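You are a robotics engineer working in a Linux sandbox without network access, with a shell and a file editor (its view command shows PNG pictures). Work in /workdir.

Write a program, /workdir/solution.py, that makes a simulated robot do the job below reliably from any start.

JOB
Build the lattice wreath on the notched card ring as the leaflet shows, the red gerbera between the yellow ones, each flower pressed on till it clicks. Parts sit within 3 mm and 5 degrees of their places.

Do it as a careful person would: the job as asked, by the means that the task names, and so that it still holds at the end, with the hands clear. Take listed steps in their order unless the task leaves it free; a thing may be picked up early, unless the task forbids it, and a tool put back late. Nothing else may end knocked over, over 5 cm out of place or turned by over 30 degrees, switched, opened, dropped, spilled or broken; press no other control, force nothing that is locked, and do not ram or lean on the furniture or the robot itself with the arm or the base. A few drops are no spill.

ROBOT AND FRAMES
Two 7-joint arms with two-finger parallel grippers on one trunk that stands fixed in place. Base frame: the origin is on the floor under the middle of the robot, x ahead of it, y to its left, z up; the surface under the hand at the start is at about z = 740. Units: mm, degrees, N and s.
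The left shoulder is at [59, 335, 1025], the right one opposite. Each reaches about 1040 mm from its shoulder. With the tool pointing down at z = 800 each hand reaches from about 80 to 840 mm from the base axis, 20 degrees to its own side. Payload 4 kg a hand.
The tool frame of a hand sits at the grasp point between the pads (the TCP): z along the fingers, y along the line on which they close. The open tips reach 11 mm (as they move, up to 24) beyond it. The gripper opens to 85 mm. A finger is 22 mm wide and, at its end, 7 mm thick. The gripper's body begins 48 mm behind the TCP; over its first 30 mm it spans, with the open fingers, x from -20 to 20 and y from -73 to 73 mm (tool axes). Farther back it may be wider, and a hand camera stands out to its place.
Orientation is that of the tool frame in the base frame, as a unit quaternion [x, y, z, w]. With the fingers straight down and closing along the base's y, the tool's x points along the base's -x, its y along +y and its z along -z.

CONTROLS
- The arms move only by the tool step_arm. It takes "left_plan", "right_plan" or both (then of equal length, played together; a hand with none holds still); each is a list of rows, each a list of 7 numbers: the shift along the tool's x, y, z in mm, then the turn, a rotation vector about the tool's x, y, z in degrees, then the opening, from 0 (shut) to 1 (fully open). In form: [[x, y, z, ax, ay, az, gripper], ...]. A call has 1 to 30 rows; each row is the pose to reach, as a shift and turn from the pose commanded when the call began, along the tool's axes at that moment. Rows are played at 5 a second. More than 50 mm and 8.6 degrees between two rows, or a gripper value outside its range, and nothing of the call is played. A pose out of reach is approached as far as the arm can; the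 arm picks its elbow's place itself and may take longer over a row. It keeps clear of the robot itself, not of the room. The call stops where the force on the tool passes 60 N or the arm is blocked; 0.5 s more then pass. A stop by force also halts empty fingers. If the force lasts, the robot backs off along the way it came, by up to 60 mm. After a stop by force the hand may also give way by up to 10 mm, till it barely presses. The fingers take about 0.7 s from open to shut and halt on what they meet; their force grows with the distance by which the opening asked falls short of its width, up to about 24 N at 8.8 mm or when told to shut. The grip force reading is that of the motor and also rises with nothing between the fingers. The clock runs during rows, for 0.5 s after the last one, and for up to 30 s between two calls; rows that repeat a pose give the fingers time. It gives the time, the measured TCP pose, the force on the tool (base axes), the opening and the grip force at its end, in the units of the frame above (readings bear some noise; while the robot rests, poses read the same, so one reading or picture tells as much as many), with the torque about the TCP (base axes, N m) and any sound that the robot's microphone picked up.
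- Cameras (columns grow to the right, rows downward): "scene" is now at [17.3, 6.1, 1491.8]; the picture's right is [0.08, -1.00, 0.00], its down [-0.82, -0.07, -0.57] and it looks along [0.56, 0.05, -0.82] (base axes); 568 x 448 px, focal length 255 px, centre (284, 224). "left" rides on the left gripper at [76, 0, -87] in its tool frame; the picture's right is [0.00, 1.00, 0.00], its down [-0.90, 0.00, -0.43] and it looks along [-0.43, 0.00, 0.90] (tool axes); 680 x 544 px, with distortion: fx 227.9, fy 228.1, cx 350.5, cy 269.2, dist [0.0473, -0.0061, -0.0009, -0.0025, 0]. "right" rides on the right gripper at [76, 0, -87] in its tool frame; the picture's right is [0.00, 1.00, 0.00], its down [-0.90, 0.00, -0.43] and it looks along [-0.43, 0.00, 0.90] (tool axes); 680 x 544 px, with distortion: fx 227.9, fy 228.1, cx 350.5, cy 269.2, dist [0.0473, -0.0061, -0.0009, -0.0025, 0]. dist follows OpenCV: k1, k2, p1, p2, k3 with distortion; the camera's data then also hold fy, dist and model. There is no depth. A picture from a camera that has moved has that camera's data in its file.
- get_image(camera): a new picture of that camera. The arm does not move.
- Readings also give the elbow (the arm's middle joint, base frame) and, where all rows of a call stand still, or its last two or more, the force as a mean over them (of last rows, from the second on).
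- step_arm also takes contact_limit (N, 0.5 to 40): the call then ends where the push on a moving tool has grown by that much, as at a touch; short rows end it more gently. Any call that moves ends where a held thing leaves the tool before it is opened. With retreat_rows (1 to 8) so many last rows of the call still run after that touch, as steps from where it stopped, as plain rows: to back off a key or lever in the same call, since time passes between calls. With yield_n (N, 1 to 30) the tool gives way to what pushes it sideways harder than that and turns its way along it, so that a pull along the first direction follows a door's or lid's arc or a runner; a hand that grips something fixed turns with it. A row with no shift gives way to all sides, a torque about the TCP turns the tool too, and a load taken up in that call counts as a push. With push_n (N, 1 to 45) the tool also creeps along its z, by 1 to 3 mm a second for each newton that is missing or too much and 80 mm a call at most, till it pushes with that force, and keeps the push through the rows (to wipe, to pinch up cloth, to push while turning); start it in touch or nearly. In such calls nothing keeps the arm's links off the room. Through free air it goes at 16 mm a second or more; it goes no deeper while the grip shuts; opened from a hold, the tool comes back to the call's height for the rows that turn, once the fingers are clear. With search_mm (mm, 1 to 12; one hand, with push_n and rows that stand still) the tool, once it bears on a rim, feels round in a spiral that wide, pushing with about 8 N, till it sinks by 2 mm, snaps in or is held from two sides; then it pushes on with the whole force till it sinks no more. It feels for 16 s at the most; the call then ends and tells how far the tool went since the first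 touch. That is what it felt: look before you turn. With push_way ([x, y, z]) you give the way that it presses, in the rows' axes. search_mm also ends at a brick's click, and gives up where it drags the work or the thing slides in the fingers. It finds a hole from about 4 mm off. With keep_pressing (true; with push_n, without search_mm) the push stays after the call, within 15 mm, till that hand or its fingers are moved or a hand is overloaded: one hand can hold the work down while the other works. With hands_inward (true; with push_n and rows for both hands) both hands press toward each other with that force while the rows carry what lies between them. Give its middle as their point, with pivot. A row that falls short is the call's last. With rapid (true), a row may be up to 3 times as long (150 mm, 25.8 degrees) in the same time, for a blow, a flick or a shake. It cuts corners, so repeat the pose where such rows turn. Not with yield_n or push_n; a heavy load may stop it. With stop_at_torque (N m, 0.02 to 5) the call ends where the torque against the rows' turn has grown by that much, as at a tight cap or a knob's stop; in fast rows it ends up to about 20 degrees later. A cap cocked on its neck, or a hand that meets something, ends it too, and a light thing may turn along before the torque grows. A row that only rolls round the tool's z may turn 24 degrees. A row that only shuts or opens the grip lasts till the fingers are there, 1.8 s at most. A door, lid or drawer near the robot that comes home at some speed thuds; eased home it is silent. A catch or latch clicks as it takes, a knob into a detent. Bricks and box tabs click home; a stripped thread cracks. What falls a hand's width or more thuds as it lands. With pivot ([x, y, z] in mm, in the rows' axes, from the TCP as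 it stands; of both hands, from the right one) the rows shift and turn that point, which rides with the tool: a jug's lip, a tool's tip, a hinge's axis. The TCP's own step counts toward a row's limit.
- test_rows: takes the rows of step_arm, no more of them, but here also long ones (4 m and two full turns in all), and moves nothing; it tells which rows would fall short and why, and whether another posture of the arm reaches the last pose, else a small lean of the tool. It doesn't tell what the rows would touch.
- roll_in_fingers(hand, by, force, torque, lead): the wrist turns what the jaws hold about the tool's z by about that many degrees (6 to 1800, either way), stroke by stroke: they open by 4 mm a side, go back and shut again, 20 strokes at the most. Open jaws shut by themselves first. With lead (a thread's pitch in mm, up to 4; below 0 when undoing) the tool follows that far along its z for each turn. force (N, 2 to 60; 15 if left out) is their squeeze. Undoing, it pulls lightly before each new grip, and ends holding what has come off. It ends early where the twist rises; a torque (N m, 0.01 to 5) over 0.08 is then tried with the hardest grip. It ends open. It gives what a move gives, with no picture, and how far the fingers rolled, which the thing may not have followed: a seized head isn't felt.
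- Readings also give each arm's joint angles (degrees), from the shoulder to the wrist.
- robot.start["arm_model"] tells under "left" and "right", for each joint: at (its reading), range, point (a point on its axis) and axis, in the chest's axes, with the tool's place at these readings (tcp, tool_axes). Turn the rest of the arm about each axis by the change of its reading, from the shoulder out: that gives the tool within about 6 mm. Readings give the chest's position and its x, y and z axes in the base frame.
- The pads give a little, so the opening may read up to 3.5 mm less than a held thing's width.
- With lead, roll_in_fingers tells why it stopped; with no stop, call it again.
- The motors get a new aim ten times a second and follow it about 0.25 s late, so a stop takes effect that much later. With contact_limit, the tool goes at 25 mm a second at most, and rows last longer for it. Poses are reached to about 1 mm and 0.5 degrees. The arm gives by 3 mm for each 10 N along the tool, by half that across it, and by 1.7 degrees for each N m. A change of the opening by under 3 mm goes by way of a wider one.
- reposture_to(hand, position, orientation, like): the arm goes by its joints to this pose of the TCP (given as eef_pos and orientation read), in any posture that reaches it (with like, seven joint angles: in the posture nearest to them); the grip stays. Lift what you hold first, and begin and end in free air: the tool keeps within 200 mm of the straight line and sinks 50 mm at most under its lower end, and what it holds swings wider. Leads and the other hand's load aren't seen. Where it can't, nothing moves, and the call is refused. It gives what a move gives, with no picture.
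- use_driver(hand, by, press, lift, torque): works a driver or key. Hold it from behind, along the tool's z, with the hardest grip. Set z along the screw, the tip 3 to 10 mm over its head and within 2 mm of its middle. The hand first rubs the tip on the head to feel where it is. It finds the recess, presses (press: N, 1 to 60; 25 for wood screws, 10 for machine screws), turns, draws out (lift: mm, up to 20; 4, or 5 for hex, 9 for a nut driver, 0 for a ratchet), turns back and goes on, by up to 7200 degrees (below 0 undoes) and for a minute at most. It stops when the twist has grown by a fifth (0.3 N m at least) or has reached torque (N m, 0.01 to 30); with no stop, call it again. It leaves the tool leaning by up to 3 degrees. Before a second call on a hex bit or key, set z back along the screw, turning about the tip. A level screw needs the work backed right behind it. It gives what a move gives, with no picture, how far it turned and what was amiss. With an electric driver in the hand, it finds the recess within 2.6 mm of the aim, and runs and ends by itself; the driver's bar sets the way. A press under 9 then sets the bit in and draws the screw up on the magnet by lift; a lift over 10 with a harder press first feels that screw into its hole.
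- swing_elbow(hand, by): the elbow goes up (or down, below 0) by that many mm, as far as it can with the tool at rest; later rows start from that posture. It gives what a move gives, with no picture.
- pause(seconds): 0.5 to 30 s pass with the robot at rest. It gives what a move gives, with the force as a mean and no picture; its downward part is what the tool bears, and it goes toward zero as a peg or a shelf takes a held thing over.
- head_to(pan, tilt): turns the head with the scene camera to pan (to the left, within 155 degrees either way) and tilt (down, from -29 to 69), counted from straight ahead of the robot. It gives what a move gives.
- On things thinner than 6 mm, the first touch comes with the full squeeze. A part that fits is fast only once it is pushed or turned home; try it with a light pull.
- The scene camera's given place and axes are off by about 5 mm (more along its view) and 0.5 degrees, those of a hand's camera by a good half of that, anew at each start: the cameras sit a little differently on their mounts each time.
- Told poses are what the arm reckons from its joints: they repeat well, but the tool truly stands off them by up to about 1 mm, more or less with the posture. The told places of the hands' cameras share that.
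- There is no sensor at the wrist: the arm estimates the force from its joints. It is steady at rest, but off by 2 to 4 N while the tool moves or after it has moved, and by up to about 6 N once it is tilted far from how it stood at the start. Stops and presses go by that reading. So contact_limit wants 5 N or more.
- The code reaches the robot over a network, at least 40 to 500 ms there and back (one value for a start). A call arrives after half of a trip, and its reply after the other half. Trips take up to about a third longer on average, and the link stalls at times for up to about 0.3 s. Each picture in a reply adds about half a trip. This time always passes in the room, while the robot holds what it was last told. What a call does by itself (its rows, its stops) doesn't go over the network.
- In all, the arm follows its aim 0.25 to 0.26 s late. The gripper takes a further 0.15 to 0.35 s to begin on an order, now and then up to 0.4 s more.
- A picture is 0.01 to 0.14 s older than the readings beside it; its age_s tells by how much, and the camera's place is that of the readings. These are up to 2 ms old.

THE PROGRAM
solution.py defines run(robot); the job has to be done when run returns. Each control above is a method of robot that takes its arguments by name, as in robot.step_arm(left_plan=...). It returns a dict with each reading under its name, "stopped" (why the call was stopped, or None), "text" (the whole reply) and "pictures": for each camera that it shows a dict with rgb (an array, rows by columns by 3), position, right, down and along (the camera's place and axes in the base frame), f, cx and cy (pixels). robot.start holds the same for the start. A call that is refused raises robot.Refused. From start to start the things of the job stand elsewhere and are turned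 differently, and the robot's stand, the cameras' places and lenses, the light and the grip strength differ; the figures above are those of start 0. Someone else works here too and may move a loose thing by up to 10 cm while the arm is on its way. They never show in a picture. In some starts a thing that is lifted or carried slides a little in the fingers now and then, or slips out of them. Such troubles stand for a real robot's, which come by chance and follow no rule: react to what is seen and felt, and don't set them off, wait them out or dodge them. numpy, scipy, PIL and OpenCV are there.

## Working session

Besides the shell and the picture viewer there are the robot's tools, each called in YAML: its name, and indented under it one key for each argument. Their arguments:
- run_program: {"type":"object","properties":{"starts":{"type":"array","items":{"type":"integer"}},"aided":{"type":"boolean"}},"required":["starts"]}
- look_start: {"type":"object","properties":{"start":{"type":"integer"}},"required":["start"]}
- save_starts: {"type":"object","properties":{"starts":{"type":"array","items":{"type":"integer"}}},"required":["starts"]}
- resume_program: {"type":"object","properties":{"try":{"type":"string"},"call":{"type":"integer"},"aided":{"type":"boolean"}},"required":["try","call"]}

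Start 0 reads:
clock: 0.0
left_eef_pos: [477.9, 258.7, 1070.1]
left_orientation: [0.0, 1.0, 0.001, 0.001]
left_wrist_force: [0.0, 0.0, 0.0]
left_torque: [0.0, 0.0, 0.0]
left_gripper_width: 85.1
left_finger_force: 0.0
left_joint angles: [-14.0, 18.7, -33.4, 82.7, 10.5, 81.5, 160.4]
left_elbow: [186.0, 367.9, 1424.1]
right_eef_pos: [438.3, -140.2, 1046.9]
right_orientation: [-0.001, 1.0, 0.0, 0.002]
right_wrist_force: [0.0, 0.0, 0.0]
right_torque: [0.0, 0.0, 0.0]
right_gripper_width: 85.1
right_finger_force: 0.0
right_joint angles: [-0.3, 20.1, -38.0, 86.4, 12.6, 77.7, 141.4]
right_elbow: [201.0, -336.8, 1421.0]
chest position: [-0.1, 0.1, 1024.8]
chest axes: [[1.0, 0.0004, 0.0], [-0.0004, 1.0, 0.0], [0.0, 0.0, 1.0]]
head pan, tilt: [4.8, 55.5]
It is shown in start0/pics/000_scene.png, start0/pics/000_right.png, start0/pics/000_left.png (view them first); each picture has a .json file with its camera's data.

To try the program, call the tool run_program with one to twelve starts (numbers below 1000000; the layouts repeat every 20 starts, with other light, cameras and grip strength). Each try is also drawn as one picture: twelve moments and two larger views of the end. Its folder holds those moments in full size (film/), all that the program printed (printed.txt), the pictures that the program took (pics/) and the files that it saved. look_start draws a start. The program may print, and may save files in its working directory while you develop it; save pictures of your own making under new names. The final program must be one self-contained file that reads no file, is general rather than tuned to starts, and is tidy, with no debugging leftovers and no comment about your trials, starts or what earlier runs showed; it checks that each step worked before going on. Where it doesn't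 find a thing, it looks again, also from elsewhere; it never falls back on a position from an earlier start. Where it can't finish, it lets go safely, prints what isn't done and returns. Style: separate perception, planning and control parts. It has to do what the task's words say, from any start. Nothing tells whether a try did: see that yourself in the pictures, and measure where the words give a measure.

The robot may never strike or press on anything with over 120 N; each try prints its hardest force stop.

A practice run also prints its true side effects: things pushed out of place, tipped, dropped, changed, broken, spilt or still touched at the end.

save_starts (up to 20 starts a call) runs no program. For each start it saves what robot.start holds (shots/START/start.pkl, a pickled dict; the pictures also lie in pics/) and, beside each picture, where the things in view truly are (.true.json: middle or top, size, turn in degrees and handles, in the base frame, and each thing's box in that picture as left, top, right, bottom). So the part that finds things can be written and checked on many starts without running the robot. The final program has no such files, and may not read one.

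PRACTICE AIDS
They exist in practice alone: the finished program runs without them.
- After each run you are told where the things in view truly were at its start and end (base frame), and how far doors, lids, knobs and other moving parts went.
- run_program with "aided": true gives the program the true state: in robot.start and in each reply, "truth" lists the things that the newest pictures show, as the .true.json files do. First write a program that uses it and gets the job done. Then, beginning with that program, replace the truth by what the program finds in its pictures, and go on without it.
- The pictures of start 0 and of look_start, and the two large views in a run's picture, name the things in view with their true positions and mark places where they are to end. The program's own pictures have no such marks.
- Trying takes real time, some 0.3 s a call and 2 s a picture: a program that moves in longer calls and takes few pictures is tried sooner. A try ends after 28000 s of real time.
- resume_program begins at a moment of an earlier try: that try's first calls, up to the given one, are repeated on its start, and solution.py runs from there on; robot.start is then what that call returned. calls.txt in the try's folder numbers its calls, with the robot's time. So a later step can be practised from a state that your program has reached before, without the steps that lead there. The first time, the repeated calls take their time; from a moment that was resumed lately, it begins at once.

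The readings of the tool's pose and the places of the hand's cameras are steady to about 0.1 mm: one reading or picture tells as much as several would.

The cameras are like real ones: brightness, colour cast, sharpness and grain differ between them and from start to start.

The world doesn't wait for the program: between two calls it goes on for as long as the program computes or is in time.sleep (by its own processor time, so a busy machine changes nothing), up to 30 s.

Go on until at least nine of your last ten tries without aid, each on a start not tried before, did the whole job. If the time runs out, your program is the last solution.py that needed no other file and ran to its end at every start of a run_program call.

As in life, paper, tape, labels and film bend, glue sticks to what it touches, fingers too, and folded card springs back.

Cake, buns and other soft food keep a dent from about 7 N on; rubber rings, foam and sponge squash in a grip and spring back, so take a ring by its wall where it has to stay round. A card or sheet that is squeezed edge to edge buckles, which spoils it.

```bash
cd /workdir; ls -laR . | head -50; cat start0/pics/*.json; nproc; free -g; python3 -c "import cv2,scipy,numpy;print(cv2.__version__,scipy.__version__,numpy.__version__)"
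```

```text
.:
total 16
drwxr-xr-x  4 agent agent 4096 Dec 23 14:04 .
drwxr-xr-x 22 root  root  4096 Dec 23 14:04 ..
drwxr-xr-x  2 agent agent 4096 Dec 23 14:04 pics
drwxr-xr-x  3 agent agent 4096 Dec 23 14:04 start0

./pics:
total 8
drwxr-xr-x 2 agent agent 4096 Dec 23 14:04 .
drwxr-xr-x 4 agent agent 4096 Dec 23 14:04 ..

./start0:
total 12
drwxr-xr-x 3 agent agent 4096 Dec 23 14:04 .
drwxr-xr-x 4 agent agent 4096 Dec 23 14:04 ..
drwxr-xr-x 2 agent agent 4096 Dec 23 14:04 pics

./start0/pics:
total 1324
drwxr-xr-x 2 agent agent   4096 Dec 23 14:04 .
drwxr-xr-x 3 agent agent   4096 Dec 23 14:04 ..
-rw-r--r-- 1 agent agent    273 Jan  1  1970 000_left.json
-rw-r--r-- 1 agent agent 524068 Jan  1  1970 000_left.png
-rw-r--r-- 1 agent agent    273 Jan  1  1970 000_right.json
-rw-r--r-- 1 agent agent 467419 Jan  1  1970 000_right.png
-rw-r--r-- 1 agent agent    193 Jan  1  1970 000_scene.json
-rw-r--r-- 1 agent agent 336194 Jan  1  1970 000_scene.png
{"position": [402.1, 258.3, 1156.8], "right": [-0.0012, 1.0, 0.0018], "down": [0.9019, 0.0002, 0.4319], "along": [0.4319, 0.0021, -0.9019], "f": 227.9, "cx": 350.5, "cy": 269.2, "fy": 228.1, "dist": [0.0473, -0.0061, -0.0009, -0.0025, 0], "model": "radial", "age_s": 0.111}{"position": [361.6, -140.6, 1133.5], "right": [-0.0017, 1.0, -0.0004], "down": [0.9015, 0.0017, 0.433], "along": [0.433, 0.0003, -0.9015], "f": 227.9, "cx": 350.5, "cy": 269.2, "fy": 228.1, "dist": [0.0473, -0.0061, -0.0009, -0.0025, 0], "model": "radial", "age_s": 0.121}{"position": [17.3, 6.1, 1491.8], "right": [0.0844, -0.9964, 0.0], "down": [-0.8213, -0.0695, -0.5662], "along": [0.5642, 0.0478, -0.8243], "f": 254.6, "cx": 284.0, "cy": 224.0, "age_s": 0.118}2
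               total        used        free      shared  buff/cache   available
Mem:               3           0           3           0           0           3
Swap:              0           0           0
4.12.0 1.16.1 2.3.5
```

View /workdir/start0/pics/000_scene.png

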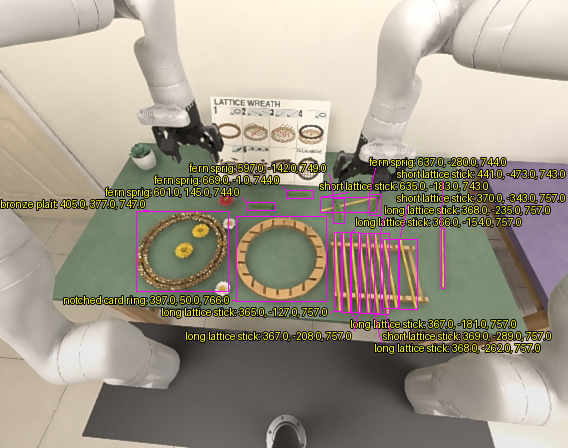

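View /workdir/start0/pics/000_right.png

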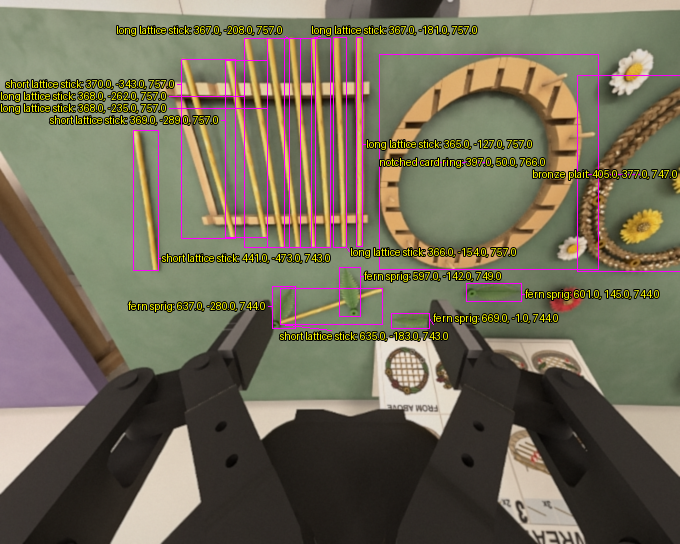

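View /workdir/start0/pics/000_left.png

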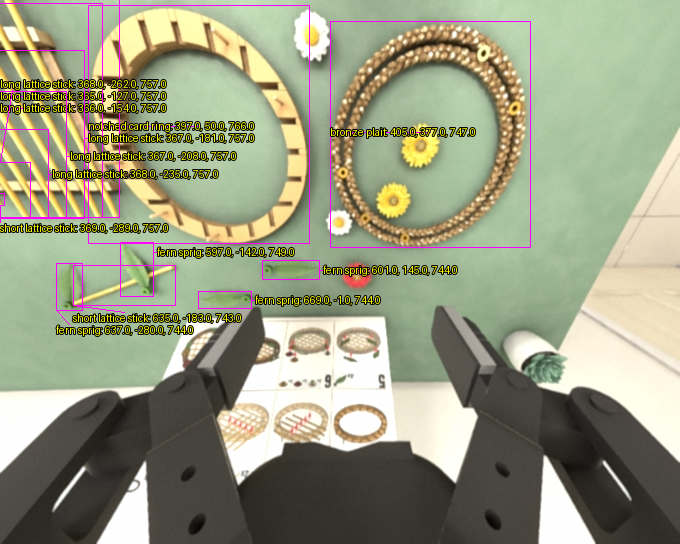

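save_starts:
  starts: [0,1,2,3,4,5,6,7,8,9,10,11,12,13,14,15,16,17,18,19]

```text
shots/0: start.pkl, pics/000_scene.true.json, pics/000_right.true.json, pics/000_left.true.json
shots/1: start.pkl, pics/000_scene.true.json, pics/000_right.true.json, pics/000_left.true.json
shots/2: start.pkl, pics/000_scene.true.json, pics/000_right.true.json, pics/000_left.true.json
shots/3: start.pkl, pics/000_scene.true.json, pics/000_right.true.json, pics/000_left.true.json
shots/4: start.pkl, pics/000_scene.true.json, pics/000_right.true.json, pics/000_left.true.json
shots/5: start.pkl, pics/000_scene.true.json, pics/000_right.true.json, pics/000_left.true.json
shots/6: start.pkl, pics/000_scene.true.json, pics/000_right.true.json, pics/000_left.true.json
shots/7: start.pkl, pics/000_scene.true.json, pics/000_right.true.json, pics/000_left.true.json
shots/8: start.pkl, pics/000_scene.true.json, pics/000_right.true.json, pics/000_left.true.json
shots/9: start.pkl, pics/000_scene.true.json, pics/000_right.true.json, pics/000_left.true.json
shots/10: start.pkl, pics/000_scene.true.json, pics/000_right.true.json, pics/000_left.true.json
shots/11: start.pkl, pics/000_scene.true.json, pics/000_right.true.json, pics/000_left.true.json
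shots/12: start.pkl, pics/000_scene.true.json, pics/000_right.true.json, pics/000_left.true.json
shots/13: start.pkl, pics/000_scene.true.json, pics/000_right.true.json, pics/000_left.true.json
shots/14: start.pkl, pics/000_scene.true.json, pics/000_right.true.json, pics/000_left.true.json
shots/15: start.pkl, pics/000_scene.true.json, pics/000_right.true.json, pics/000_left.true.json
shots/16: start.pkl, pics/000_scene.true.json, pics/000_right.true.json, pics/000_left.true.json
shots/17: start.pkl, pics/000_scene.true.json, pics/000_right.true.json, pics/000_left.true.json
shots/18: start.pkl, pics/000_scene.true.json, pics/000_right.true.json, pics/000_left.true.json
shots/19: start.pkl, pics/000_scene.true.json, pics/000_right.true.json, pics/000_left.true.json
```

look_start:
  start: 1

```text
clock: 0.0
left_eef_pos: [518.7, 160.7, 1006.0]
left_orientation: [0.001, 1.0, 0.0, 0.001]
left_wrist_force: [0.0, 0.0, 0.0]
left_torque: [0.0, 0.0, 0.0]
left_gripper_width: 85.2
left_finger_force: 0.1
left_joint angles: [0.1, 30.1, -33.3, 78.8, 16.5, 75.8, 146.3]
left_elbow: [268.1, 336.2, 1390.0]
right_eef_pos: [421.4, -184.3, 1083.5]
right_orientation: [0.0, 1.0, 0.0, 0.001]
right_wrist_force: [0.0, 0.0, 0.0]
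right_torque: [0.0, 0.0, 0.0]
right_gripper_width: 85.2
right_finger_force: 0.1
right_joint angles: [-13.1, 15.6, -46.2, 86.4, 11.3, 82.7, 146.6]
right_elbow: [164.0, -362.0, 1431.0]
chest position: [-0.1, -0.1, 1024.9]
chest axes: [[1.0, 0.0, 0.0], [0.0, 1.0, 0.0], [0.0, 0.0, 1.0]]
head pan, tilt: [6.4, 58.5]
pictures: runs/002_start1/pics/000_scene.png, runs/002_start1/pics/000_right.png, runs/002_start1/pics/000_left.png
```

```bash
cd /workdir; cat shots/0/pics/000_scene.true.json; echo; python3 -c "
import pickle
d=pickle.load(open('shots/0/start.pkl','rb'))
for k,v in d.items():
    if k=='pictures':
        for c,p in v.items(): print(c,{a:(b if a!='rgb' else b.shape) for a,b in p.items()})
    else: print(k,v)
"
```

```text
{"time_s": 0.0, "things": [{"name": "notched card ring", "centre": [397.0, 50.0, 766.0], "size": [288.0, 288.0, 53.0], "yaw": -90.0, "tilt": 0, "foot_top_z": [740.0, 793.0], "box": [236, 216, 326, 301]}, {"name": "long lattice stick", "centre": [365.0, -127.0, 757.0], "size": [264.0, 7.0, 7.0], "yaw": 1.0, "tilt": 0, "foot_top_z": [753.0, 760.0], "box": [334, 232, 341, 311]}, {"name": "long lattice stick", "centre": [366.0, -154.0, 757.0], "size": [264.0, 7.0, 7.0], "yaw": 1.0, "tilt": 0, "foot_top_z": [753.0, 760.0], "box": [342, 232, 351, 312]}, {"name": "long lattice stick", "centre": [367.0, -181.0, 757.0], "size": [264.0, 7.0, 7.0], "yaw": 1.0, "tilt": 0, "foot_top_z": [753.0, 760.0], "box": [350, 232, 360, 312]}, {"name": "short lattice stick", "centre": [369.0, -289.0, 757.0], "size": [226.0, 7.0, 7.0], "yaw": 1.0, "tilt": 0, "foot_top_z": [753.0, 760.0], "box": [383, 239, 398, 308]}, {"name": "short lattice stick", "centre": [635.0, -183.0, 743.0], "size": [226.0, 7.0, 7.0], "yaw": 111.0, "tilt": 0, "foot_top_z": [740.0, 747.0], "box":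 [320, 197, 376, 212]}, {"name": "long lattice stick", "centre": [367.0, -208.0, 757.0], "size": [264.0, 7.0, 7.0], "yaw": 1.0, "tilt": 0, "foot_top_z": [753.0, 760.0], "box": [358, 233, 370, 313]}, {"name": "long lattice stick", "centre": [368.0, -235.0, 757.0], "size": [264.0, 7.0, 7.0], "yaw": 1.0, "tilt": 0, "foot_top_z": [753.0, 760.0], "box": [366, 233, 380, 313]}, {"name": "long lattice stick", "centre": [368.0, -262.0, 757.0], "size": [264.0, 7.0, 7.0], "yaw": 1.0, "tilt": 0, "foot_top_z": [753.0, 760.0], "box": [374, 233, 389, 314]}, {"name": "short lattice stick", "centre": [370.0, -343.0, 757.0], "size": [226.0, 7.0, 7.0], "yaw": 1.0, "tilt": 0, "foot_top_z": [753.0, 760.0], "box": [399, 239, 417, 309]}, {"name": "short lattice stick", "centre": [441.0, -473.0, 743.0], "size": [226.0, 7.0, 7.0], "yaw": 166.0, "tilt": 0, "foot_top_z": [740.0, 747.0], "box": [441, 228, 444, 288]}, {"name": "bronze plait", "centre": [405.0, 377.0, 747.0], "size": [293.0, 293.0, 14.0], "yaw": -89.0, "tilt": 0, "foot_top_z": [740.0, 754.0], "box": [136, 211, 228, 291]}, {"name": "fern sprig", "centre": [601.0, 145.0, 744.0], "size": [109.0, 40.0, 9.0], "yaw": 90.0, "tilt": 0, "foot_top_z": [740.0, 749.0], "box": [246, 202, 275, 210]}, {"name": "fern sprig", "centre": [669.0, -1.0, 744.0], "size": [109.0, 40.0, 9.0], "yaw": -87.0, "tilt": 0, "foot_top_z": [740.0, 749.0], "box": [286, 190, 313, 198]}, {"name": "fern sprig", "centre": [597.0, -142.0, 749.0], "size": [109.0, 40.0, 9.0], "yaw": -169.0, "tilt": 7, "foot_top_z": [738.0, 760.0], "box": [333, 198, 344, 223]}, {"name": "fern sprig", "centre": [637.0, -280.0, 744.0], "size": [109.0, 40.0, 9.0], "yaw": 153.0, "tilt": 0, "foot_top_z": [740.0, 749.0], "box": [369, 194, 381, 215]}]}
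stopped None
text clock: 0.0
left_eef_pos: [477.9, 258.7, 1070.1]
left_orientation: [0.0, 1.0, 0.001, 0.001]
left_wrist_force: [0.0, 0.0, 0.0]
left_torque: [0.0, 0.0, 0.0]
left_gripper_width: 85.1
left_finger_force: 0.0
left_joint angles: [-14.0, 18.7, -33.4, 82.7, 10.5, 81.5, 160.4]
left_elbow: [186.0, 367.9, 1424.1]
right_eef_pos: [438.3, -140.2, 1046.9]
right_orientation: [-0.001, 1.0, 0.0, 0.002]
right_wrist_force: [0.0, 0.0, 0.0]
right_torque: [0.0, 0.0, 0.0]
right_gripper_width: 85.1
right_finger_force: 0.0
right_joint angles: [-0.3, 20.1, -38.0, 86.4, 12.6, 77.7, 141.4]
right_elbow: [201.0, -336.8, 1421.0]
chest position: [-0.1, 0.1, 1024.8]
chest axes: [[1.0, 0.0004, 0.0], [-0.0004, 1.0, 0.0], [0.0, 0.0, 1.0]]
head pan, tilt: [4.8, 55.5]
clock 0.0
left_eef_pos [477.9, 258.7, 1070.1]
left_orientation [0.0, 1.0, 0.001, 0.001]
left_wrist_force [0.0, 0.0, 0.0]
left_torque [0.0, 0.0, 0.0]
left_gripper_width 85.1
left_finger_force 0.0
left_joint angles [-14.0, 18.7, -33.4, 82.7, 10.5, 81.5, 160.4]
left_elbow [186.0, 367.9, 1424.1]
right_eef_pos [438.3, -140.2, 1046.9]
right_orientation [-0.001, 1.0, 0.0, 0.002]
right_wrist_force [0.0, 0.0, 0.0]
right_torque [0.0, 0.0, 0.0]
right_gripper_width 85.1
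right_finger_force 0.0
right_joint angles [-0.3, 20.1, -38.0, 86.4, 12.6, 77.7, 141.4]
right_elbow [201.0, -336.8, 1421.0]
chest position [-0.1, 0.1, 1024.8]
chest axes [[1.0, 0.0004, 0.0], [-0.0004, 1.0, 0.0], [0.0, 0.0, 1.0]]
head pan, tilt [4.8, 55.5]
scene {'position': array([  17.3,    6.1, 1491.8]), 'right': array([ 0.0844, -0.9964,  0.    ]), 'down': array([-0.8213, -0.0695, -0.5662]), 'along': array([ 0.5642,  0.0478, -0.8243]), 'f': 254.6, 'cx': 284.0, 'cy': 224.0, 'age_s': 0.118, 'rgb': (448, 568, 3)}
right {'position': array([ 361.6, -140.6, 1133.5]), 'right': array([-1.7e-03,  1.0e+00, -4.0e-04]), 'down': array([0.9015, 0.0017, 0.433 ]), 'along': array([ 4.330e-01,  3.000e-04, -9.015e-01]), 'f': 227.9, 'cx': 350.5, 'cy': 269.2, 'fy': 228.1, 'dist': array([ 0.0473, -0.0061, -0.0009, -0.0025,  0.    ]), 'model': 'radial', 'age_s': 0.121, 'rgb': (544, 680, 3)}
left {'position': array([ 402.1,  258.3, 1156.8]), 'right': array([-0.0012,  1.    ,  0.0018]), 'down': array([9.019e-01, 2.000e-04, 4.319e-01]), 'along': array([ 0.4319,  0.0021, -0.9019]), 'f': 227.9, 'cx': 350.5, 'cy': 269.2, 'fy': 228.1, 'dist': array([ 0.0473, -0.0061, -0.0009, -0.0025,  0.    ]), 'model': 'radial', 'age_s': 0.111, 'rgb': (544, 680, 3)}
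arm_model {'left': {'at': [-13.98, 18.75, -33.41, 82.72, 10.46, 81.55, 160.42], 'range': [[-175.0, 175.0], [-126.0, 126.0], [-175.0, 175.0], [2.0, 145.0], [-175.0, 175.0], [-117.0, 117.0], [-175.0, 175.0]], 'point': [[60.0, 330.0, -128.4], [58.7, 335.2, 0.0], [122.8, 357.7, 199.2], [186.4, 368.1, 399.6], [378.8, 293.2, 370.3], [477.5, 258.0, 354.8], [477.8, 258.2, 187.3]], 'axis': [[0.0, 0.0, -1.0], [-0.2416, 0.9704, 0.0], [0.3118, 0.0776, 0.947], [0.3043, 0.936, -0.177], [0.9323, -0.3308, -0.146], [0.3347, 0.9423, 0.0027], [0.0018, 0.0022, -1.0]], 'slides': [False, False, False, False, False, False, False], 'tcp': [478.0, 258.5, 45.3], 'tool_axes': [[-1.0, -0.0004, -0.0018], [-0.0004, 1.0, 0.0022], [0.0018, 0.0022, -1.0]]}, 'right': {'at': [-0.34, 20.11, -38.03, 86.36, 12.62, 77.7, 141.39], 'range': [[-175.0, 175.0], [-126.0, 126.0], [-175.0, 175.0], [2.0, 145.0], [-175.0, 175.0], [-117.0, 117.0], [-175.0, 175.0]], 'point': [[60.0, -330.0, -128.4], [60.0, -335.4, 0.0], [132.3, -342.2, 197.6], [200.9, -337.6, 396.5], [356.4, -205.3, 353.9], [437.2, -140.5, 331.6], [437.6, -140.4, 164.1]], 'axis': [[0.0, 0.0, 1.0], [0.0059, 1.0, 0.0], [-0.3438, 0.002, -0.9391], [-0.5738, 0.7911, 0.2118], [-0.7637, -0.6103, 0.2107], [-0.6246, 0.781, -0.0019], [-0.0031, 0.0, 1.0]], 'slides': [False, False, False, False, False, False, False], 'tcp': [438.1, -140.4, 22.1], 'tool_axes': [[-1.0, -0.0008, -0.0031], [-0.0008, 1.0, 0.0], [0.0031, 0.0, -1.0]]}}
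```

View /workdir/runs/002_start1/pics/000_scene.png

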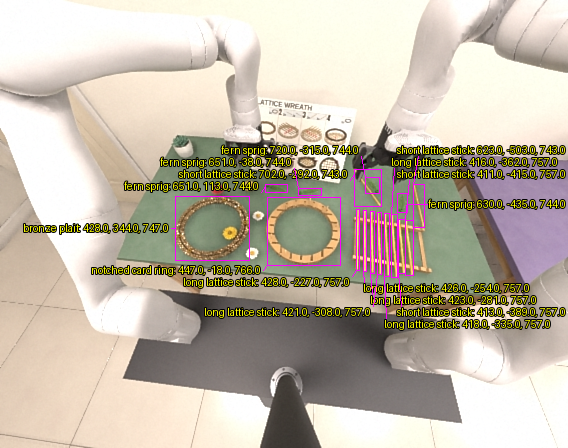

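```bash
cd /workdir; mkdir -p tmp; python3 -c "
import pickle,json,numpy as np,cv2
ims=[]
for s in range(20):
    d=pickle.load(open(f'shots/{s}/start.pkl','rb'))
    im=d['pictures']['scene']['rgb']
    ims.append(im[80:340,60:520])
    T={}
    for c in ['scene','left','right']:
        for t in json.load(open(f'shots/{s}/pics/000_{c}.true.json'))['things']:
            T[(t['name'],tuple(t['centre']))]=t
    print('--',s)
    for k in sorted(T):
        t=T[k]
        if t['name'].endswith('stick') and abs(t['centre'][2]-757)<1 and t['tilt']==0: continue
        print('  ',t['name'],[int(v) for v in t['centre']],[int(v) for v in t['size']],int(t['yaw']),t['tilt'],end=';')
    print()
    print('   rack',[(t['name'][0],int(t['centre'][0]),int(t['centre'][1]),int(t['yaw'])) for t in sorted(T.values(),key=lambda t:t['centre'][1]) if t['name'].endswith('stick') and abs(t['centre'][2]-757)<1])
for j in range(2):
    rows=[np.hstack(ims[j*10+i*3:j*10+i*3+3]) for i in range(3)]
    cv2.imwrite(f'tmp/all{j}.png',np.vstack(rows)[:,:,::-1])
"
```

```text
-- 0
   bronze plait [405, 377, 747] [293, 293, 14] -89 0;   fern sprig [597, -142, 749] [109, 40, 9] -169 7;   fern sprig [601, 145, 744] [109, 40, 9] 90 0;   fern sprig [637, -280, 744] [109, 40, 9] 153 0;   fern sprig [669, -1, 744] [109, 40, 9] -87 0;   notched card ring [397, 50, 766] [288, 288, 53] -90 0;   short lattice stick [441, -473, 743] [226, 7, 7] 166 0;   short lattice stick [635, -183, 743] [226, 7, 7] 111 0;
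   rack [('s', 370, -343, 1), ('s', 369, -289, 1), ('l', 368, -262, 1), ('l', 368, -235, 1), ('l', 367, -208, 1), ('l', 367, -181, 1), ('l', 366, -154, 1), ('l', 365, -127, 1)]
-- 1
   bronze plait [428, 344, 747] [293, 293, 14] -88 0;   fern sprig [630, -435, 744] [109, 40, 9] -14 0;   fern sprig [651, -38, 744] [109, 40, 9] -71 0;   fern sprig [651, 113, 744] [109, 40, 9] -106 0;   fern sprig [720, -315, 744] [109, 40, 9] 26 0;   notched card ring [447, -18, 766] [288, 288, 53] -90 0;   short lattice stick [623, -503, 743] [226, 7, 7] 178 0;   short lattice stick [702, -292, 743] [226, 7, 7] -155 0;
   rack [('s', 411, -415, -5), ('s', 413, -389, -5), ('l', 416, -362, -5), ('l', 418, -335, -5), ('l', 421, -308, -5), ('l', 423, -281, -5), ('l', 426, -254, -5), ('l', 428, -227, -5)]
-- 2
   bronze plait [484, 438, 747] [293, 293, 14] -89 0;   fern sprig [689, 219, 744] [109, 40, 9] 100 0;   fern sprig [701, -113, 744] [109, 40, 9] -160 0;   fern sprig [718, 26, 744] [109, 40, 9] 110 0;   fern sprig [753, -256, 744] [109, 40, 9] 175 0;   notched card ring [497, 100, 766] [288, 288, 53] -90 0;   short lattice stick [442, -412, 743] [226, 7, 7] -7 0;   short lattice stick [815, -236, 747] [226, 7, 7] -163 2;
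   rack [('s', 478, -275, 0), ('s', 478, -248, 0), ('l', 478, -221, 0), ('l', 478, -194, 0), ('l', 478, -167, 0), ('l', 478, -140, 0), ('l', 479, -113, 0), ('l', 479, -86, 0)]
-- 3
   bronze plait [487, 345, 747] [293, 293, 14] -87 0;   fern sprig [700, -19, 744] [109, 40, 9] -94 0;   fern sprig [704, 138, 744] [109, 40, 9] -86 0;   fern sprig [708, -159, 744] [109, 40, 9] -120 0;   fern sprig [741, -339, 748] [109, 40, 9] 32 6;   notched card ring [486, -2, 766] [288, 288, 53] -89 0;   short lattice stick [529, -511, 743] [226, 7, 7] 9 0;   short lattice stick [706, -378, 743] [226, 7, 7] -90 0;
   rack [('s', 472, -427, 1), ('s', 470, -346, 1), ('l', 469, -319, 1), ('l', 469, -292, 1), ('l', 468, -265, 1), ('l', 467, -238, 1), ('l', 467, -211, 1), ('l', 466, -184, 1)]
-- 4
   bronze plait [395, 298, 747] [293, 293, 14] -89 0;   fern sprig [577, -495, 744] [109, 40, 9] 102 0;   fern sprig [579, -11, 744] [109, 40, 9] -99 0;   fern sprig [601, -174, 744] [109, 40, 9] 40 0;   fern sprig [649, -21, 744] [109, 40, 9] 85 0;   notched card ring [379, -57, 766] [288, 288, 53] -88 0;   short lattice stick [385, -580, 743] [226, 7, 7] -19 0;   short lattice stick [602, -401, 746] [226, 7, 7] 82 2;
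   rack [('s', 381, -457, 1), ('s', 381, -403, 1), ('l', 381, -376, 1), ('l', 380, -349, 1), ('l', 380, -322, 1), ('l', 380, -295, 1), ('l', 380, -268, 1), ('l', 379, -241, 1)]
-- 5
   bronze plait [460, 378, 747] [293, 293, 14] -91 0;   fern sprig [630, 8, 744] [109, 40, 9] -84 0;   fern sprig [636, -343, 744] [109, 40, 9] 177 0;   fern sprig [653, 189, 744] [109, 40, 9] -95 0;   fern sprig [735, -264, 744] [109, 40, 9] -77 0;   notched card ring [434, 18, 766] [288, 288, 53] -92 0;   short lattice stick [383, -486, 746] [226, 7, 7] 38 2;   short lattice stick [649, -356, 747] [226, 7, 7] 99 0;
   rack [('s', 415, -363, -8), ('s', 419, -336, -8), ('l', 423, -310, -8), ('l', 426, -283, -8), ('l', 430, -256, -8), ('l', 433, -229, -8), ('l', 437, -203, -8), ('l', 441, -176, -8)]
-- 6
   bronze plait [401, 337, 747] [293, 293, 14] -90 0;   fern sprig [572, -209, 744] [109, 40, 9] -40 0;   fern sprig [599, -338, 744] [109, 40, 9] -101 0;   fern sprig [611, 197, 744] [109, 40, 9] 98 0;   fern sprig [697, -319, 744] [109, 40, 9] 45 0;   notched card ring [397, 0, 766] [288, 288, 53] -90 0;   short lattice stick [405, -538, 743] [226, 7, 7] 11 0;   short lattice stick [619, -387, 743] [226, 7, 7] 83 45;
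   rack [('s', 388, -409, 0), ('s', 388, -382, 0), ('l', 388, -328, 0), ('l', 388, -301, 0), ('l', 388, -274, 0), ('l', 388, -247, 0), ('l', 388, -220, 0), ('l', 388, -193, 0)]
-- 7
   bronze plait [389, 308, 747] [293, 293, 14] -90 0;   fern sprig [561, -345, 744] [109, 40, 9] -87 0;   fern sprig [614, -486, 744] [109, 40, 9] -16 0;   fern sprig [622, 18, 744] [109, 40, 9] 13 0;   fern sprig [653, -311, 744] [109, 40, 9] -103 0;   notched card ring [397, -50, 766] [288, 288, 53] -90 0;   short lattice stick [463, -603, 743] [226, 7, 7] 176 0;   short lattice stick [687, -452, 743] [226, 7, 7] -101 0;
   rack [('s', 376, -414, 2), ('s', 375, -387, 2), ('l', 374, -360, 2), ('l', 373, -333, 2), ('l', 373, -306, 2), ('l', 372, -280, 2), ('l', 371, -253, 2), ('l', 370, -226, 2)]
-- 8
   bronze plait [436, 448, 747] [293, 293, 14] -94 0;   fern sprig [434, -455, 752] [109, 40, 9] -160 13;   fern sprig [673, -121, 745] [109, 40, 9] 13 1;   fern sprig [674, -223, 751] [109, 40, 9] -25 10;   fern sprig [679, 86, 744] [109, 40, 9] -86 0;   notched card ring [427, 84, 766] [288, 288, 53] -89 0;   short lattice stick [449, -454, 746] [226, 7, 7] 62 1;   short lattice stick [657, -226, 746] [226, 7, 7] -95 1;
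   rack [('s', 432, -330, 1), ('s', 431, -303, 1), ('l', 430, -249, 1), ('l', 429, -222, 1), ('l', 429, -195, 1), ('l', 428, -168, 1), ('l', 428, -141, 1), ('l', 427, -114, 1)]
-- 9
   bronze plait [400, 380, 747] [293, 293, 14] -89 0;   fern sprig [609, -385, 744] [109, 40, 9] 98 0;   fern sprig [626, -156, 744] [109, 40, 9] -3 0;   fern sprig [640, -40, 744] [109, 40, 9] 46 0;   fern sprig [654, 89, 744] [109, 40, 9] -107 0;   notched card ring [383, 35, 766] [288, 288, 53] -86 0;   short lattice stick [506, -521, 743] [226, 7, 7] 19 0;   short lattice stick [629, -238, 743] [226, 7, 7] 167 0;
   rack [('s', 364, -417, -1), ('s', 365, -390, -1), ('l', 367, -309, -1), ('l', 367, -282, -1), ('l', 368, -255, -1), ('l', 369, -228, -1), ('l', 369, -201, -1), ('l', 370, -174, -1)]
-- 10
   bronze plait [443, 389, 747] [293, 293, 14] -86 0;   fern sprig [642, 16, 744] [109, 40, 9] -104 0;   fern sprig [659, -419, 744] [109, 40, 9] -173 0;   fern sprig [678, 150, 744] [109, 40, 9] -112 0;   fern sprig [697, -193, 744] [109, 40, 9] 170 0;   notched card ring [442, 7, 766] [288, 288, 53] -91 0;   short lattice stick [695, -334, 746] [226, 7, 7] -109 1;
   rack [('s', 427, -392, 2), ('s', 426, -365, 2), ('s', 425, -338, 2), ('l', 424, -311, 2), ('l', 423, -284, 2), ('l', 423, -258, 2), ('l', 422, -231, 2), ('l', 421, -204, 2), ('l', 420, -177, 2)]
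-- 11
   bronze plait [393, 334, 747] [293, 293, 14] -91 0;   fern sprig [609, 107, 744] [109, 40, 9] -91 0;   fern sprig [629, -101, 744] [109, 40, 9] -85 0;   fern sprig [645, -415, 744] [109, 40, 9] -14 0;   fern sprig [677, -322, 744] [109, 40, 9] 24 0;   notched card ring [397, 0, 766] [288, 288, 53] -90 0;   short lattice stick [382, -531, 743] [226, 7, 7] 7 0;   short lattice stick [608, -167, 748] [226, 7, 7] -102 3;
   rack [('s', 419, -427, 6), ('s', 411, -346, 6), ('l', 408, -319, 6), ('l', 405, -292, 6), ('l', 402, -266, 6), ('l', 400, -239, 6), ('l', 397, -212, 6), ('l', 394, -185, 6)]
-- 12
   bronze plait [553, 389, 747] [293, 293, 14] -94 0;   fern sprig [717, -366, 744] [109, 40, 9] 163 0;   fern sprig [728, 21, 744] [109, 40, 9] -82 0;   fern sprig [745, 171, 744] [109, 40, 9] 91 0;   fern sprig [769, -195, 744] [109, 40, 9] 32 0;   notched card ring [537, 44, 766] [288, 288, 53] -89 0;   short lattice stick [536, -471, 746] [226, 7, 7] -77 2;   short lattice stick [777, -225, 743] [226, 7, 7] 49 0;
   rack [('s', 513, -332, -1), ('s', 513, -305, -1), ('l', 514, -278, -1), ('l', 514, -251, -1), ('l', 515, -224, -1), ('l', 516, -197, -1), ('l', 516, -170, -1), ('l', 517, -143, -1)]
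-- 13
   bronze plait [486, 487, 747] [293, 293, 14] -90 0;   fern sprig [666, -274, 744] [109, 40, 9] 108 0;   fern sprig [700, 81, 744] [109, 40, 9] 93 0;   fern sprig [702, -59, 744] [109, 40, 9] 118 0;   fern sprig [721, 413, 744] [109, 40, 9] 44 0;   notched card ring [485, 142, 766] [288, 288, 53] -90 0;   short lattice stick [473, -404, 743] [226, 7, 7] 161 0;   short lattice stick [678, -378, 743] [226, 7, 7] 112 0;   short lattice stick [752, -274, 743] [226, 7, 7] 74 0;
   rack [('s', 482, -292, -1), ('l', 484, -185, -1), ('l', 485, -158, -1), ('l', 485, -131, -1), ('l', 486, -104, -1), ('l', 486, -77, -1), ('l', 487, -50, -1)]
-- 14
   bronze plait [401, 482, 747] [293, 293, 14] -89 0;   fern sprig [557, -290, 744] [109, 40, 9] -86 0;   fern sprig [601, 86, 744] [109, 40, 9] -72 0;   fern sprig [638, -59, 749] [109, 40, 9] -16 8;   fern sprig [667, 302, 744] [109, 40, 9] 87 0;   notched card ring [382, 146, 766] [288, 288, 53] -89 0;   short lattice stick [344, -377, 743] [226, 7, 7] -161 0;   short lattice stick [636, -139, 743] [226, 7, 7] 106 0;
   rack [('s', 390, -253, 4), ('s', 387, -199, 4), ('l', 385, -172, 4), ('l', 383, -146, 4), ('l', 381, -119, 4), ('l', 380, -92, 4), ('l', 378, -65, 4), ('l', 376, -38, 4)]
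-- 15
   bronze plait [507, 393, 747] [293, 293, 14] -97 0;   fern sprig [711, 149, 744] [109, 40, 9] -60 0;   fern sprig [714, -93, 747] [109, 40, 9] 118 12;   fern sprig [722, -364, 744] [109, 40, 9] -94 0;   fern sprig [734, -233, 744] [109, 40, 9] 8 0;   notched card ring [497, 50, 766] [288, 288, 53] -90 0;   short lattice stick [619, -462, 743] [226, 7, 7] 11 0;   short lattice stick [680, -222, 743] [226, 7, 7] -104 0;
   rack [('s', 464, -372, 0), ('s', 464, -345, 0), ('l', 464, -291, 0), ('l', 464, -264, 0), ('l', 464, -237, 0), ('l', 464, -210, 0), ('l', 464, -183, 0), ('l', 464, -156, 0)]
-- 16
   bronze plait [447, 375, 747] [293, 293, 14] -90 0;   fern sprig [596, -187, 744] [109, 40, 9] -83 0;   fern sprig [658, 173, 744] [109, 40, 9] -118 0;   fern sprig [666, 6, 744] [109, 40, 9] -49 0;   fern sprig [728, -228, 744] [109, 40, 9] -166 0;   notched card ring [447, 50, 766] [288, 288, 53] -90 0;   short lattice stick [487, -485, 743] [226, 7, 7] 8 0;   short lattice stick [657, -299, 743] [226, 7, 7] 90 0;
   rack [('s', 414, -377, -2), ('s', 416, -296, -2), ('l', 417, -269, -2), ('l', 418, -242, -2), ('l', 419, -215, -2), ('l', 419, -188, -2), ('l', 420, -161, -2), ('l', 421, -134, -2)]
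-- 17
   bronze plait [497, 375, 747] [293, 293, 14] -90 0;   fern sprig [651, -274, 744] [109, 40, 9] -83 0;   fern sprig [730, 143, 744] [109, 40, 9] -104 0;   fern sprig [731, -99, 744] [109, 40, 9] -44 0;   fern sprig [732, -261, 744] [109, 40, 9] -90 0;   notched card ring [497, 50, 766] [288, 288, 53] -90 0;   short lattice stick [569, -492, 743] [226, 7, 7] -17 0;   short lattice stick [737, -357, 746] [226, 7, 7] -76 7;
   rack [('s', 488, -386, 0), ('s', 488, -332, 0), ('l', 488, -278, 0), ('l', 488, -251, 0), ('l', 488, -224, 0), ('l', 488, -197, 0), ('l', 488, -170, 0), ('l', 488, -144, 0)]
-- 18
   bronze plait [479, 351, 747] [293, 293, 14] -92 0;   fern sprig [705, 169, 744] [109, 40, 9] -82 0;   fern sprig [716, -191, 744] [109, 40, 9] -177 0;   fern sprig [717, -20, 744] [109, 40, 9] -66 0;   fern sprig [775, -326, 744] [109, 40, 9] 80 0;   notched card ring [497, 0, 766] [288, 288, 53] -90 0;   short lattice stick [488, -520, 743] [226, 7, 7] 174 0;   short lattice stick [772, -336, 747] [226, 7, 7] 26 0;
   rack [('s', 462, -427, -3), ('s', 466, -346, -3), ('l', 467, -319, -3), ('l', 469, -292, -3), ('l', 470, -265, -3), ('l', 471, -238, -3), ('l', 473, -211, -3), ('l', 474, -184, -3)]
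-- 19
   bronze plait [434, 281, 747] [293, 293, 14] -88 0;   fern sprig [589, -268, 744] [109, 40, 9] -69 0;   fern sprig [649, 283, 744] [109, 40, 9] 57 0;   fern sprig [674, -127, 744] [109, 40, 9] -128 0;   fern sprig [727, -373, 744] [109, 40, 9] 33 0;   notched card ring [447, -50, 766] [288, 288, 53] -90 0;   short lattice stick [393, -598, 743] [226, 7, 7] 11 0;   short lattice stick [708, -404, 747] [226, 7, 7] -49 13;
   rack [('s', 407, -476, -4), ('s', 409, -449, -4), ('l', 415, -368, -4), ('l', 417, -341, -4), ('l', 418, -314, -4), ('l', 420, -287, -4), ('l', 422, -260, -4), ('l', 424, -233, -4)]
```

View /workdir/tmp/all0.png

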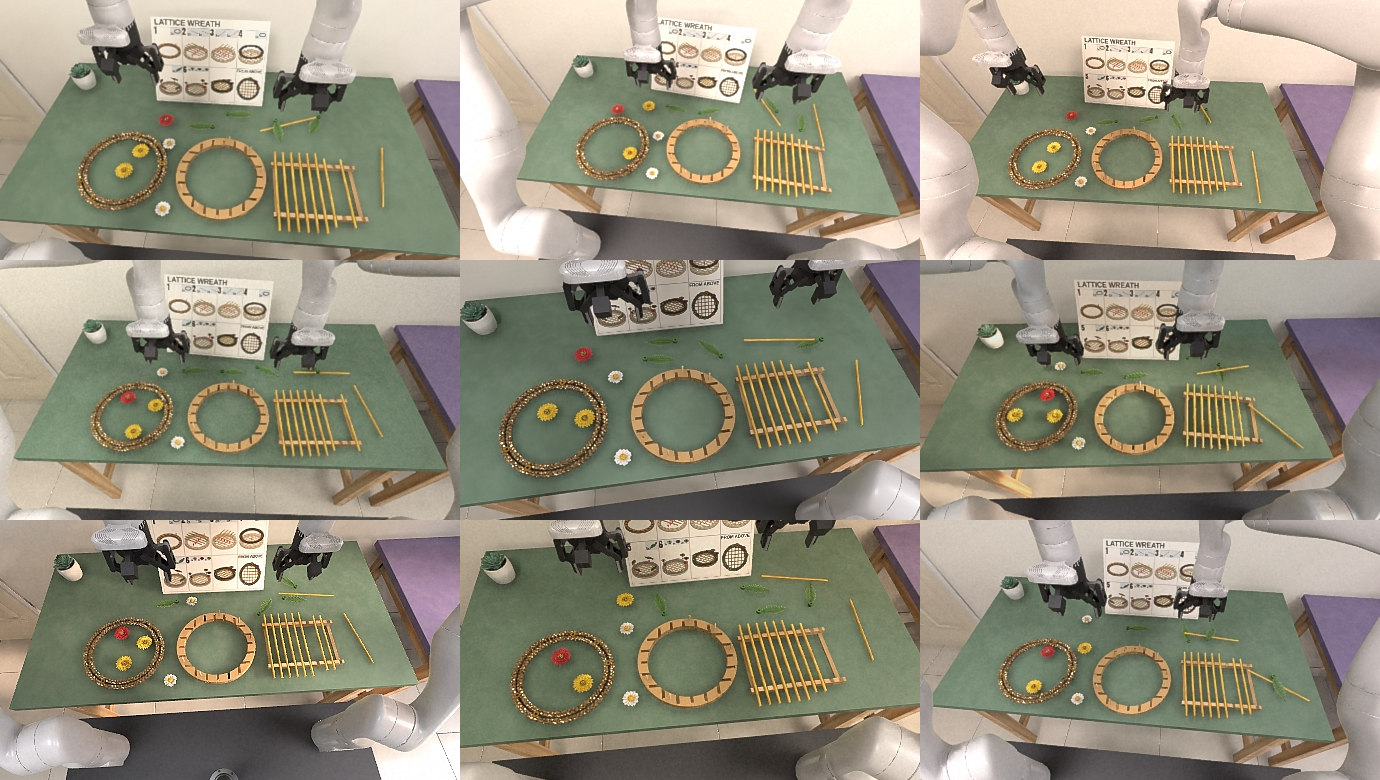

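```bash
cd /workdir; mkdir -p src; cat > src/explib.py <<'EOF'
import numpy as np, cv2, pickle, time
from scipy.spatial.transform import Rotation as Rot
DOWN=np.array([[-1.,0,0],[0,1,0],[0,0,-1]])
def Rz(a): return Rot.from_euler('z',a,degrees=True).as_matrix()
def Ry(a): return Rot.from_euler('y',a,degrees=True).as_matrix()
def Rx(a): return Rot.from_euler('x',a,degrees=True).as_matrix()
class X:
    def __init__(s,robot):
        s.r=robot; s.last=robot.start; s.g={h:min(1,robot.start[h+'_gripper_width']/85) for h in('left','right')}; s.n=0
    def pose(s,h): return np.array(s.last[h+'_eef_pos']),Rot.from_quat(s.last[h+'_orientation']).as_matrix()
    def move(s,h,p=None,R=None,g=None,step=45,hold=0,**kw):
        p0,R0=s.pose(h)
        p=p0 if p is None else np.array(p,float); R=R0 if R is None else R
        if g is not None: s.g[h]=g
        d=R0.T@(p-p0); rv=Rot.from_matrix(R0.T@R).as_rotvec(degrees=True)
        n=int(max(1,np.ceil(np.linalg.norm(d)/step),np.ceil(np.linalg.norm(rv)/8)))
        n=min(n,30-hold)
        rows=[[*map(float,d*k/n),*map(float,rv*k/n),s.g[h]] for k in range(1,n+1)]
        rows+=[rows[-1]]*hold
        s.last=s.r.step_arm(**{h+'_plan':rows},**kw)
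        L=s.last
        print(h,'to',p.round(1),'at',L[h+'_eef_pos'],'F',L[h+'_wrist_force'],'w',L[h+'_gripper_width'],L[h+'_finger_force'],'stop',L['stopped'],'t',L['clock'],list(L.get('pictures',{})),{k:v for k,v in L.items() if 'sound' in k})
        return L
    def snap(s,c,name):
        r=s.r.get_image(camera=c); p=r['pictures'][c]
        pickle.dump(dict(pic=p,read={k:v for k,v in s.last.items() if k not in('pictures',)},truth=r.get('truth')),open(name+'.pkl','wb'))
        cv2.imwrite(name+'.png',p['rgb'][:,:,::-1])
        return r
EOF
cat src/explib.py > solution.py; cat >> solution.py <<'EOF'
def run(robot):
    x=X(robot)
    R=Ry(-55)@DOWN
    n=R[:,2]
    for i,(y,u) in enumerate([(100,0.5),(230,.7),(100,.7),(-20,.7),(-20,.25),(100,.25),(230,.25)]):
        c=np.array([717+163*u,y,740+270*u])
        cam=c-n*(230 if i==0 else 135)
        L=x.move('left',cam-R@np.array([76,0,-87]),R)
        if i==0: print(L['text']); x.move('right',[400,-350,1000])
        r=x.snap('left',f'leaf{i}')
        if i==0: print(r['text'], r.keys())
    x.move('left',[500,230,950],DOWN)
    for i,p in enumerate([(480,377,850),(560,377,800),(400,377,800),(470,50,860),(560,50,815),(380,80,815),(660,145,800)]):
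        x.move('left',p,DOWN); r=x.snap('left',f'top{i}')
        print(r.get('truth'))
    x.move('left',[500,230,950],DOWN)
EOF
```

```text
(no output)
```

run_program:
  starts: [0]
  aided: true

```text
start 0: the program ran to its end; ended at 37 s after 31 calls; force stops 0; side effects: none; picture: runs/003_start0/film.png
truly, at the start (base frame, mm): notched card ring middle [397.0, 50.0, 766.0], turned -90.0 degrees; long lattice stick middle [365.0, -127.0, 757.0], turned 1.0 degrees; long lattice stick middle [366.0, -154.0, 757.0], turned 1.0 degrees; long lattice stick middle [367.0, -181.0, 757.0], turned 1.0 degrees; short lattice stick middle [369.0, -289.0, 757.0], turned 1.0 degrees; short lattice stick middle [635.0, -183.0, 743.0], turned 111.0 degrees; long lattice stick middle [367.0, -208.0, 757.0], turned 1.0 degrees; long lattice stick middle [368.0, -235.0, 757.0], turned 1.0 degrees; long lattice stick middle [368.0, -262.0, 757.0], turned 1.0 degrees; short lattice stick middle [370.0, -343.0, 757.0], turned 1.0 degrees; short lattice stick middle [441.0, -473.0, 743.0], turned 166.0 degrees; bronze plait middle [405.0, 377.0, 747.0], turned -89.0 degrees; fern sprig middle [601.0, 145.0, 744.0], turned 90.0 degrees; fern sprig middle [669.0, -1.0, 744.0], turned -87.0 degrees; fern sprig middle [597.0, -142.0, 749.0], turned -169.0 degrees; fern sprig middle [637.0, -280.0, 744.0], turned 153.0 degrees
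truly, at the end (base frame, mm): notched card ring middle [397.0, 50.0, 766.0], turned -90.0 degrees; long lattice stick middle [365.0, -127.0, 757.0], turned 1.0 degrees; long lattice stick middle [366.0, -154.0, 757.0], turned 1.0 degrees; long lattice stick middle [367.0, -181.0, 757.0], turned 1.0 degrees; short lattice stick middle [369.0, -289.0, 757.0], turned 1.0 degrees; short lattice stick middle [635.0, -183.0, 743.0], turned 111.0 degrees; long lattice stick middle [367.0, -208.0, 757.0], turned 1.0 degrees; long lattice stick middle [368.0, -235.0, 757.0], turned 1.0 degrees; long lattice stick middle [368.0, -262.0, 757.0], turned 1.0 degrees; short lattice stick middle [370.0, -343.0, 757.0], turned 1.0 degrees; short lattice stick middle [441.0, -473.0, 743.0], turned 166.0 degrees; bronze plait middle [405.0, 377.0, 747.0], turned -89.0 degrees; fern sprig middle [601.0, 145.0, 744.0], turned 90.0 degrees; fern sprig middle [669.0, -1.0, 744.0], turned -87.0 degrees; fern sprig middle [597.0, -142.0, 749.0], turned -169.0 degrees; fern sprig middle [637.0, -280.0, 744.0], turned 153.0 degrees
60.1, 144.2, 798.2] F [-0.5, 1.2, -0.4] w 85.1 0.1 stop None t 34.4 [] {}
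[{'name': 'notched card ring', 'centre': [397.0, 50.0, 766.0], 'size': [288.0, 288.0, 53.0], 'yaw': -90.0, 'tilt': 0, 'foot_top_z': [740.0, 793.0]}, {'name': 'long lattice stick', 'centre': [365.0, -127.0, 757.0], 'size': [264.0, 7.0, 7.0], 'yaw': 1.0, 'tilt': 0, 'foot_top_z': [753.0, 760.0]}, {'name': 'long lattice stick', 'centre': [366.0, -154.0, 757.0], 'size': [264.0, 7.0, 7.0], 'yaw': 1.0, 'tilt': 0, 'foot_top_z': [753.0, 760.0]}, {'name': 'long lattice stick', 'centre': [367.0, -181.0, 757.0], 'size': [264.0, 7.0, 7.0], 'yaw': 1.0, 'tilt': 0, 'foot_top_z': [753.0, 760.0]}, {'name': 'short lattice stick', 'centre': [369.0, -289.0, 757.0], 'size': [226.0, 7.0, 7.0], 'yaw': 1.0, 'tilt': 0, 'foot_top_z': [753.0, 760.0]}, {'name': 'short lattice stick', 'centre': [635.0, -183.0, 743.0], 'size': [226.0, 7.0, 7.0], 'yaw': 111.0, 'tilt': 0, 'foot_top_z': [740.0, 747.0]}, {'name': 'long lattice stick', 'centre': [367.0, -208.0, 757.0], 'size': [264.0, 7.0, 7.0], 'yaw': 1.0, 'tilt': 0, 'foot_top_z': [753.0, 760.0]}, {'name': 'long lattice stick', 'centre': [368.0, -235.0, 757.0], 'size': [264.0, 7.0, 7.0], 'yaw': 1.0, 'tilt': 0, 'foot_top_z': [753.0, 760.0]}, {'name': 'long lattice stick', 'centre': [368.0, -262.0, 757.0], 'size': [264.0, 7.0, 7.0], 'yaw': 1.0, 'tilt': 0, 'foot_top_z': [753.0, 760.0]}, {'name': 'short lattice stick', 'centre': [370.0, -343.0, 757.0], 'size': [226.0, 7.0, 7.0], 'yaw': 1.0, 'tilt': 0, 'foot_top_z': [753.0, 760.0]}, {'name': 'short lattice stick', 'centre': [441.0, -473.0, 743.0], 'size': [226.0, 7.0, 7.0], 'yaw': 166.0, 'tilt': 0, 'foot_top_z': [740.0, 747.0]}, {'name': 'bronze plait', 'centre': [405.0, 377.0, 747.0], 'size': [293.0, 293.0, 14.0], 'yaw': -89.0, 'tilt': 0, 'foot_top_z': [740.0, 754.0]}, {'name': 'fern sprig', 'centre': [601.0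, 145.0, 744.0], 'size': [109.0, 40.0, 9.0], 'yaw': 90.0, 'tilt': 0, 'foot_top_z': [740.0, 749.0]}, {'name': 'fern sprig', 'centre': [669.0, -1.0, 744.0], 'size': [109.0, 40.0, 9.0], 'yaw': -87.0, 'tilt': 0, 'foot_top_z': [740.0, 749.0]}, {'name': 'fern sprig', 'centre': [597.0, -142.0, 749.0], 'size': [109.0, 40.0, 9.0], 'yaw': -169.0, 'tilt': 7, 'foot_top_z': [738.0, 760.0]}, {'name': 'fern sprig', 'centre': [637.0, -280.0, 744.0], 'size': [109.0, 40.0, 9.0], 'yaw': 153.0, 'tilt': 0, 'foot_top_z': [740.0, 749.0]}]
left to [500. 230. 950.] at [500.6, 230.7, 948.9] F [-0.3, 0.3, -1.3] w 85.1 0.0 stop None t 37.2 [] {}
```

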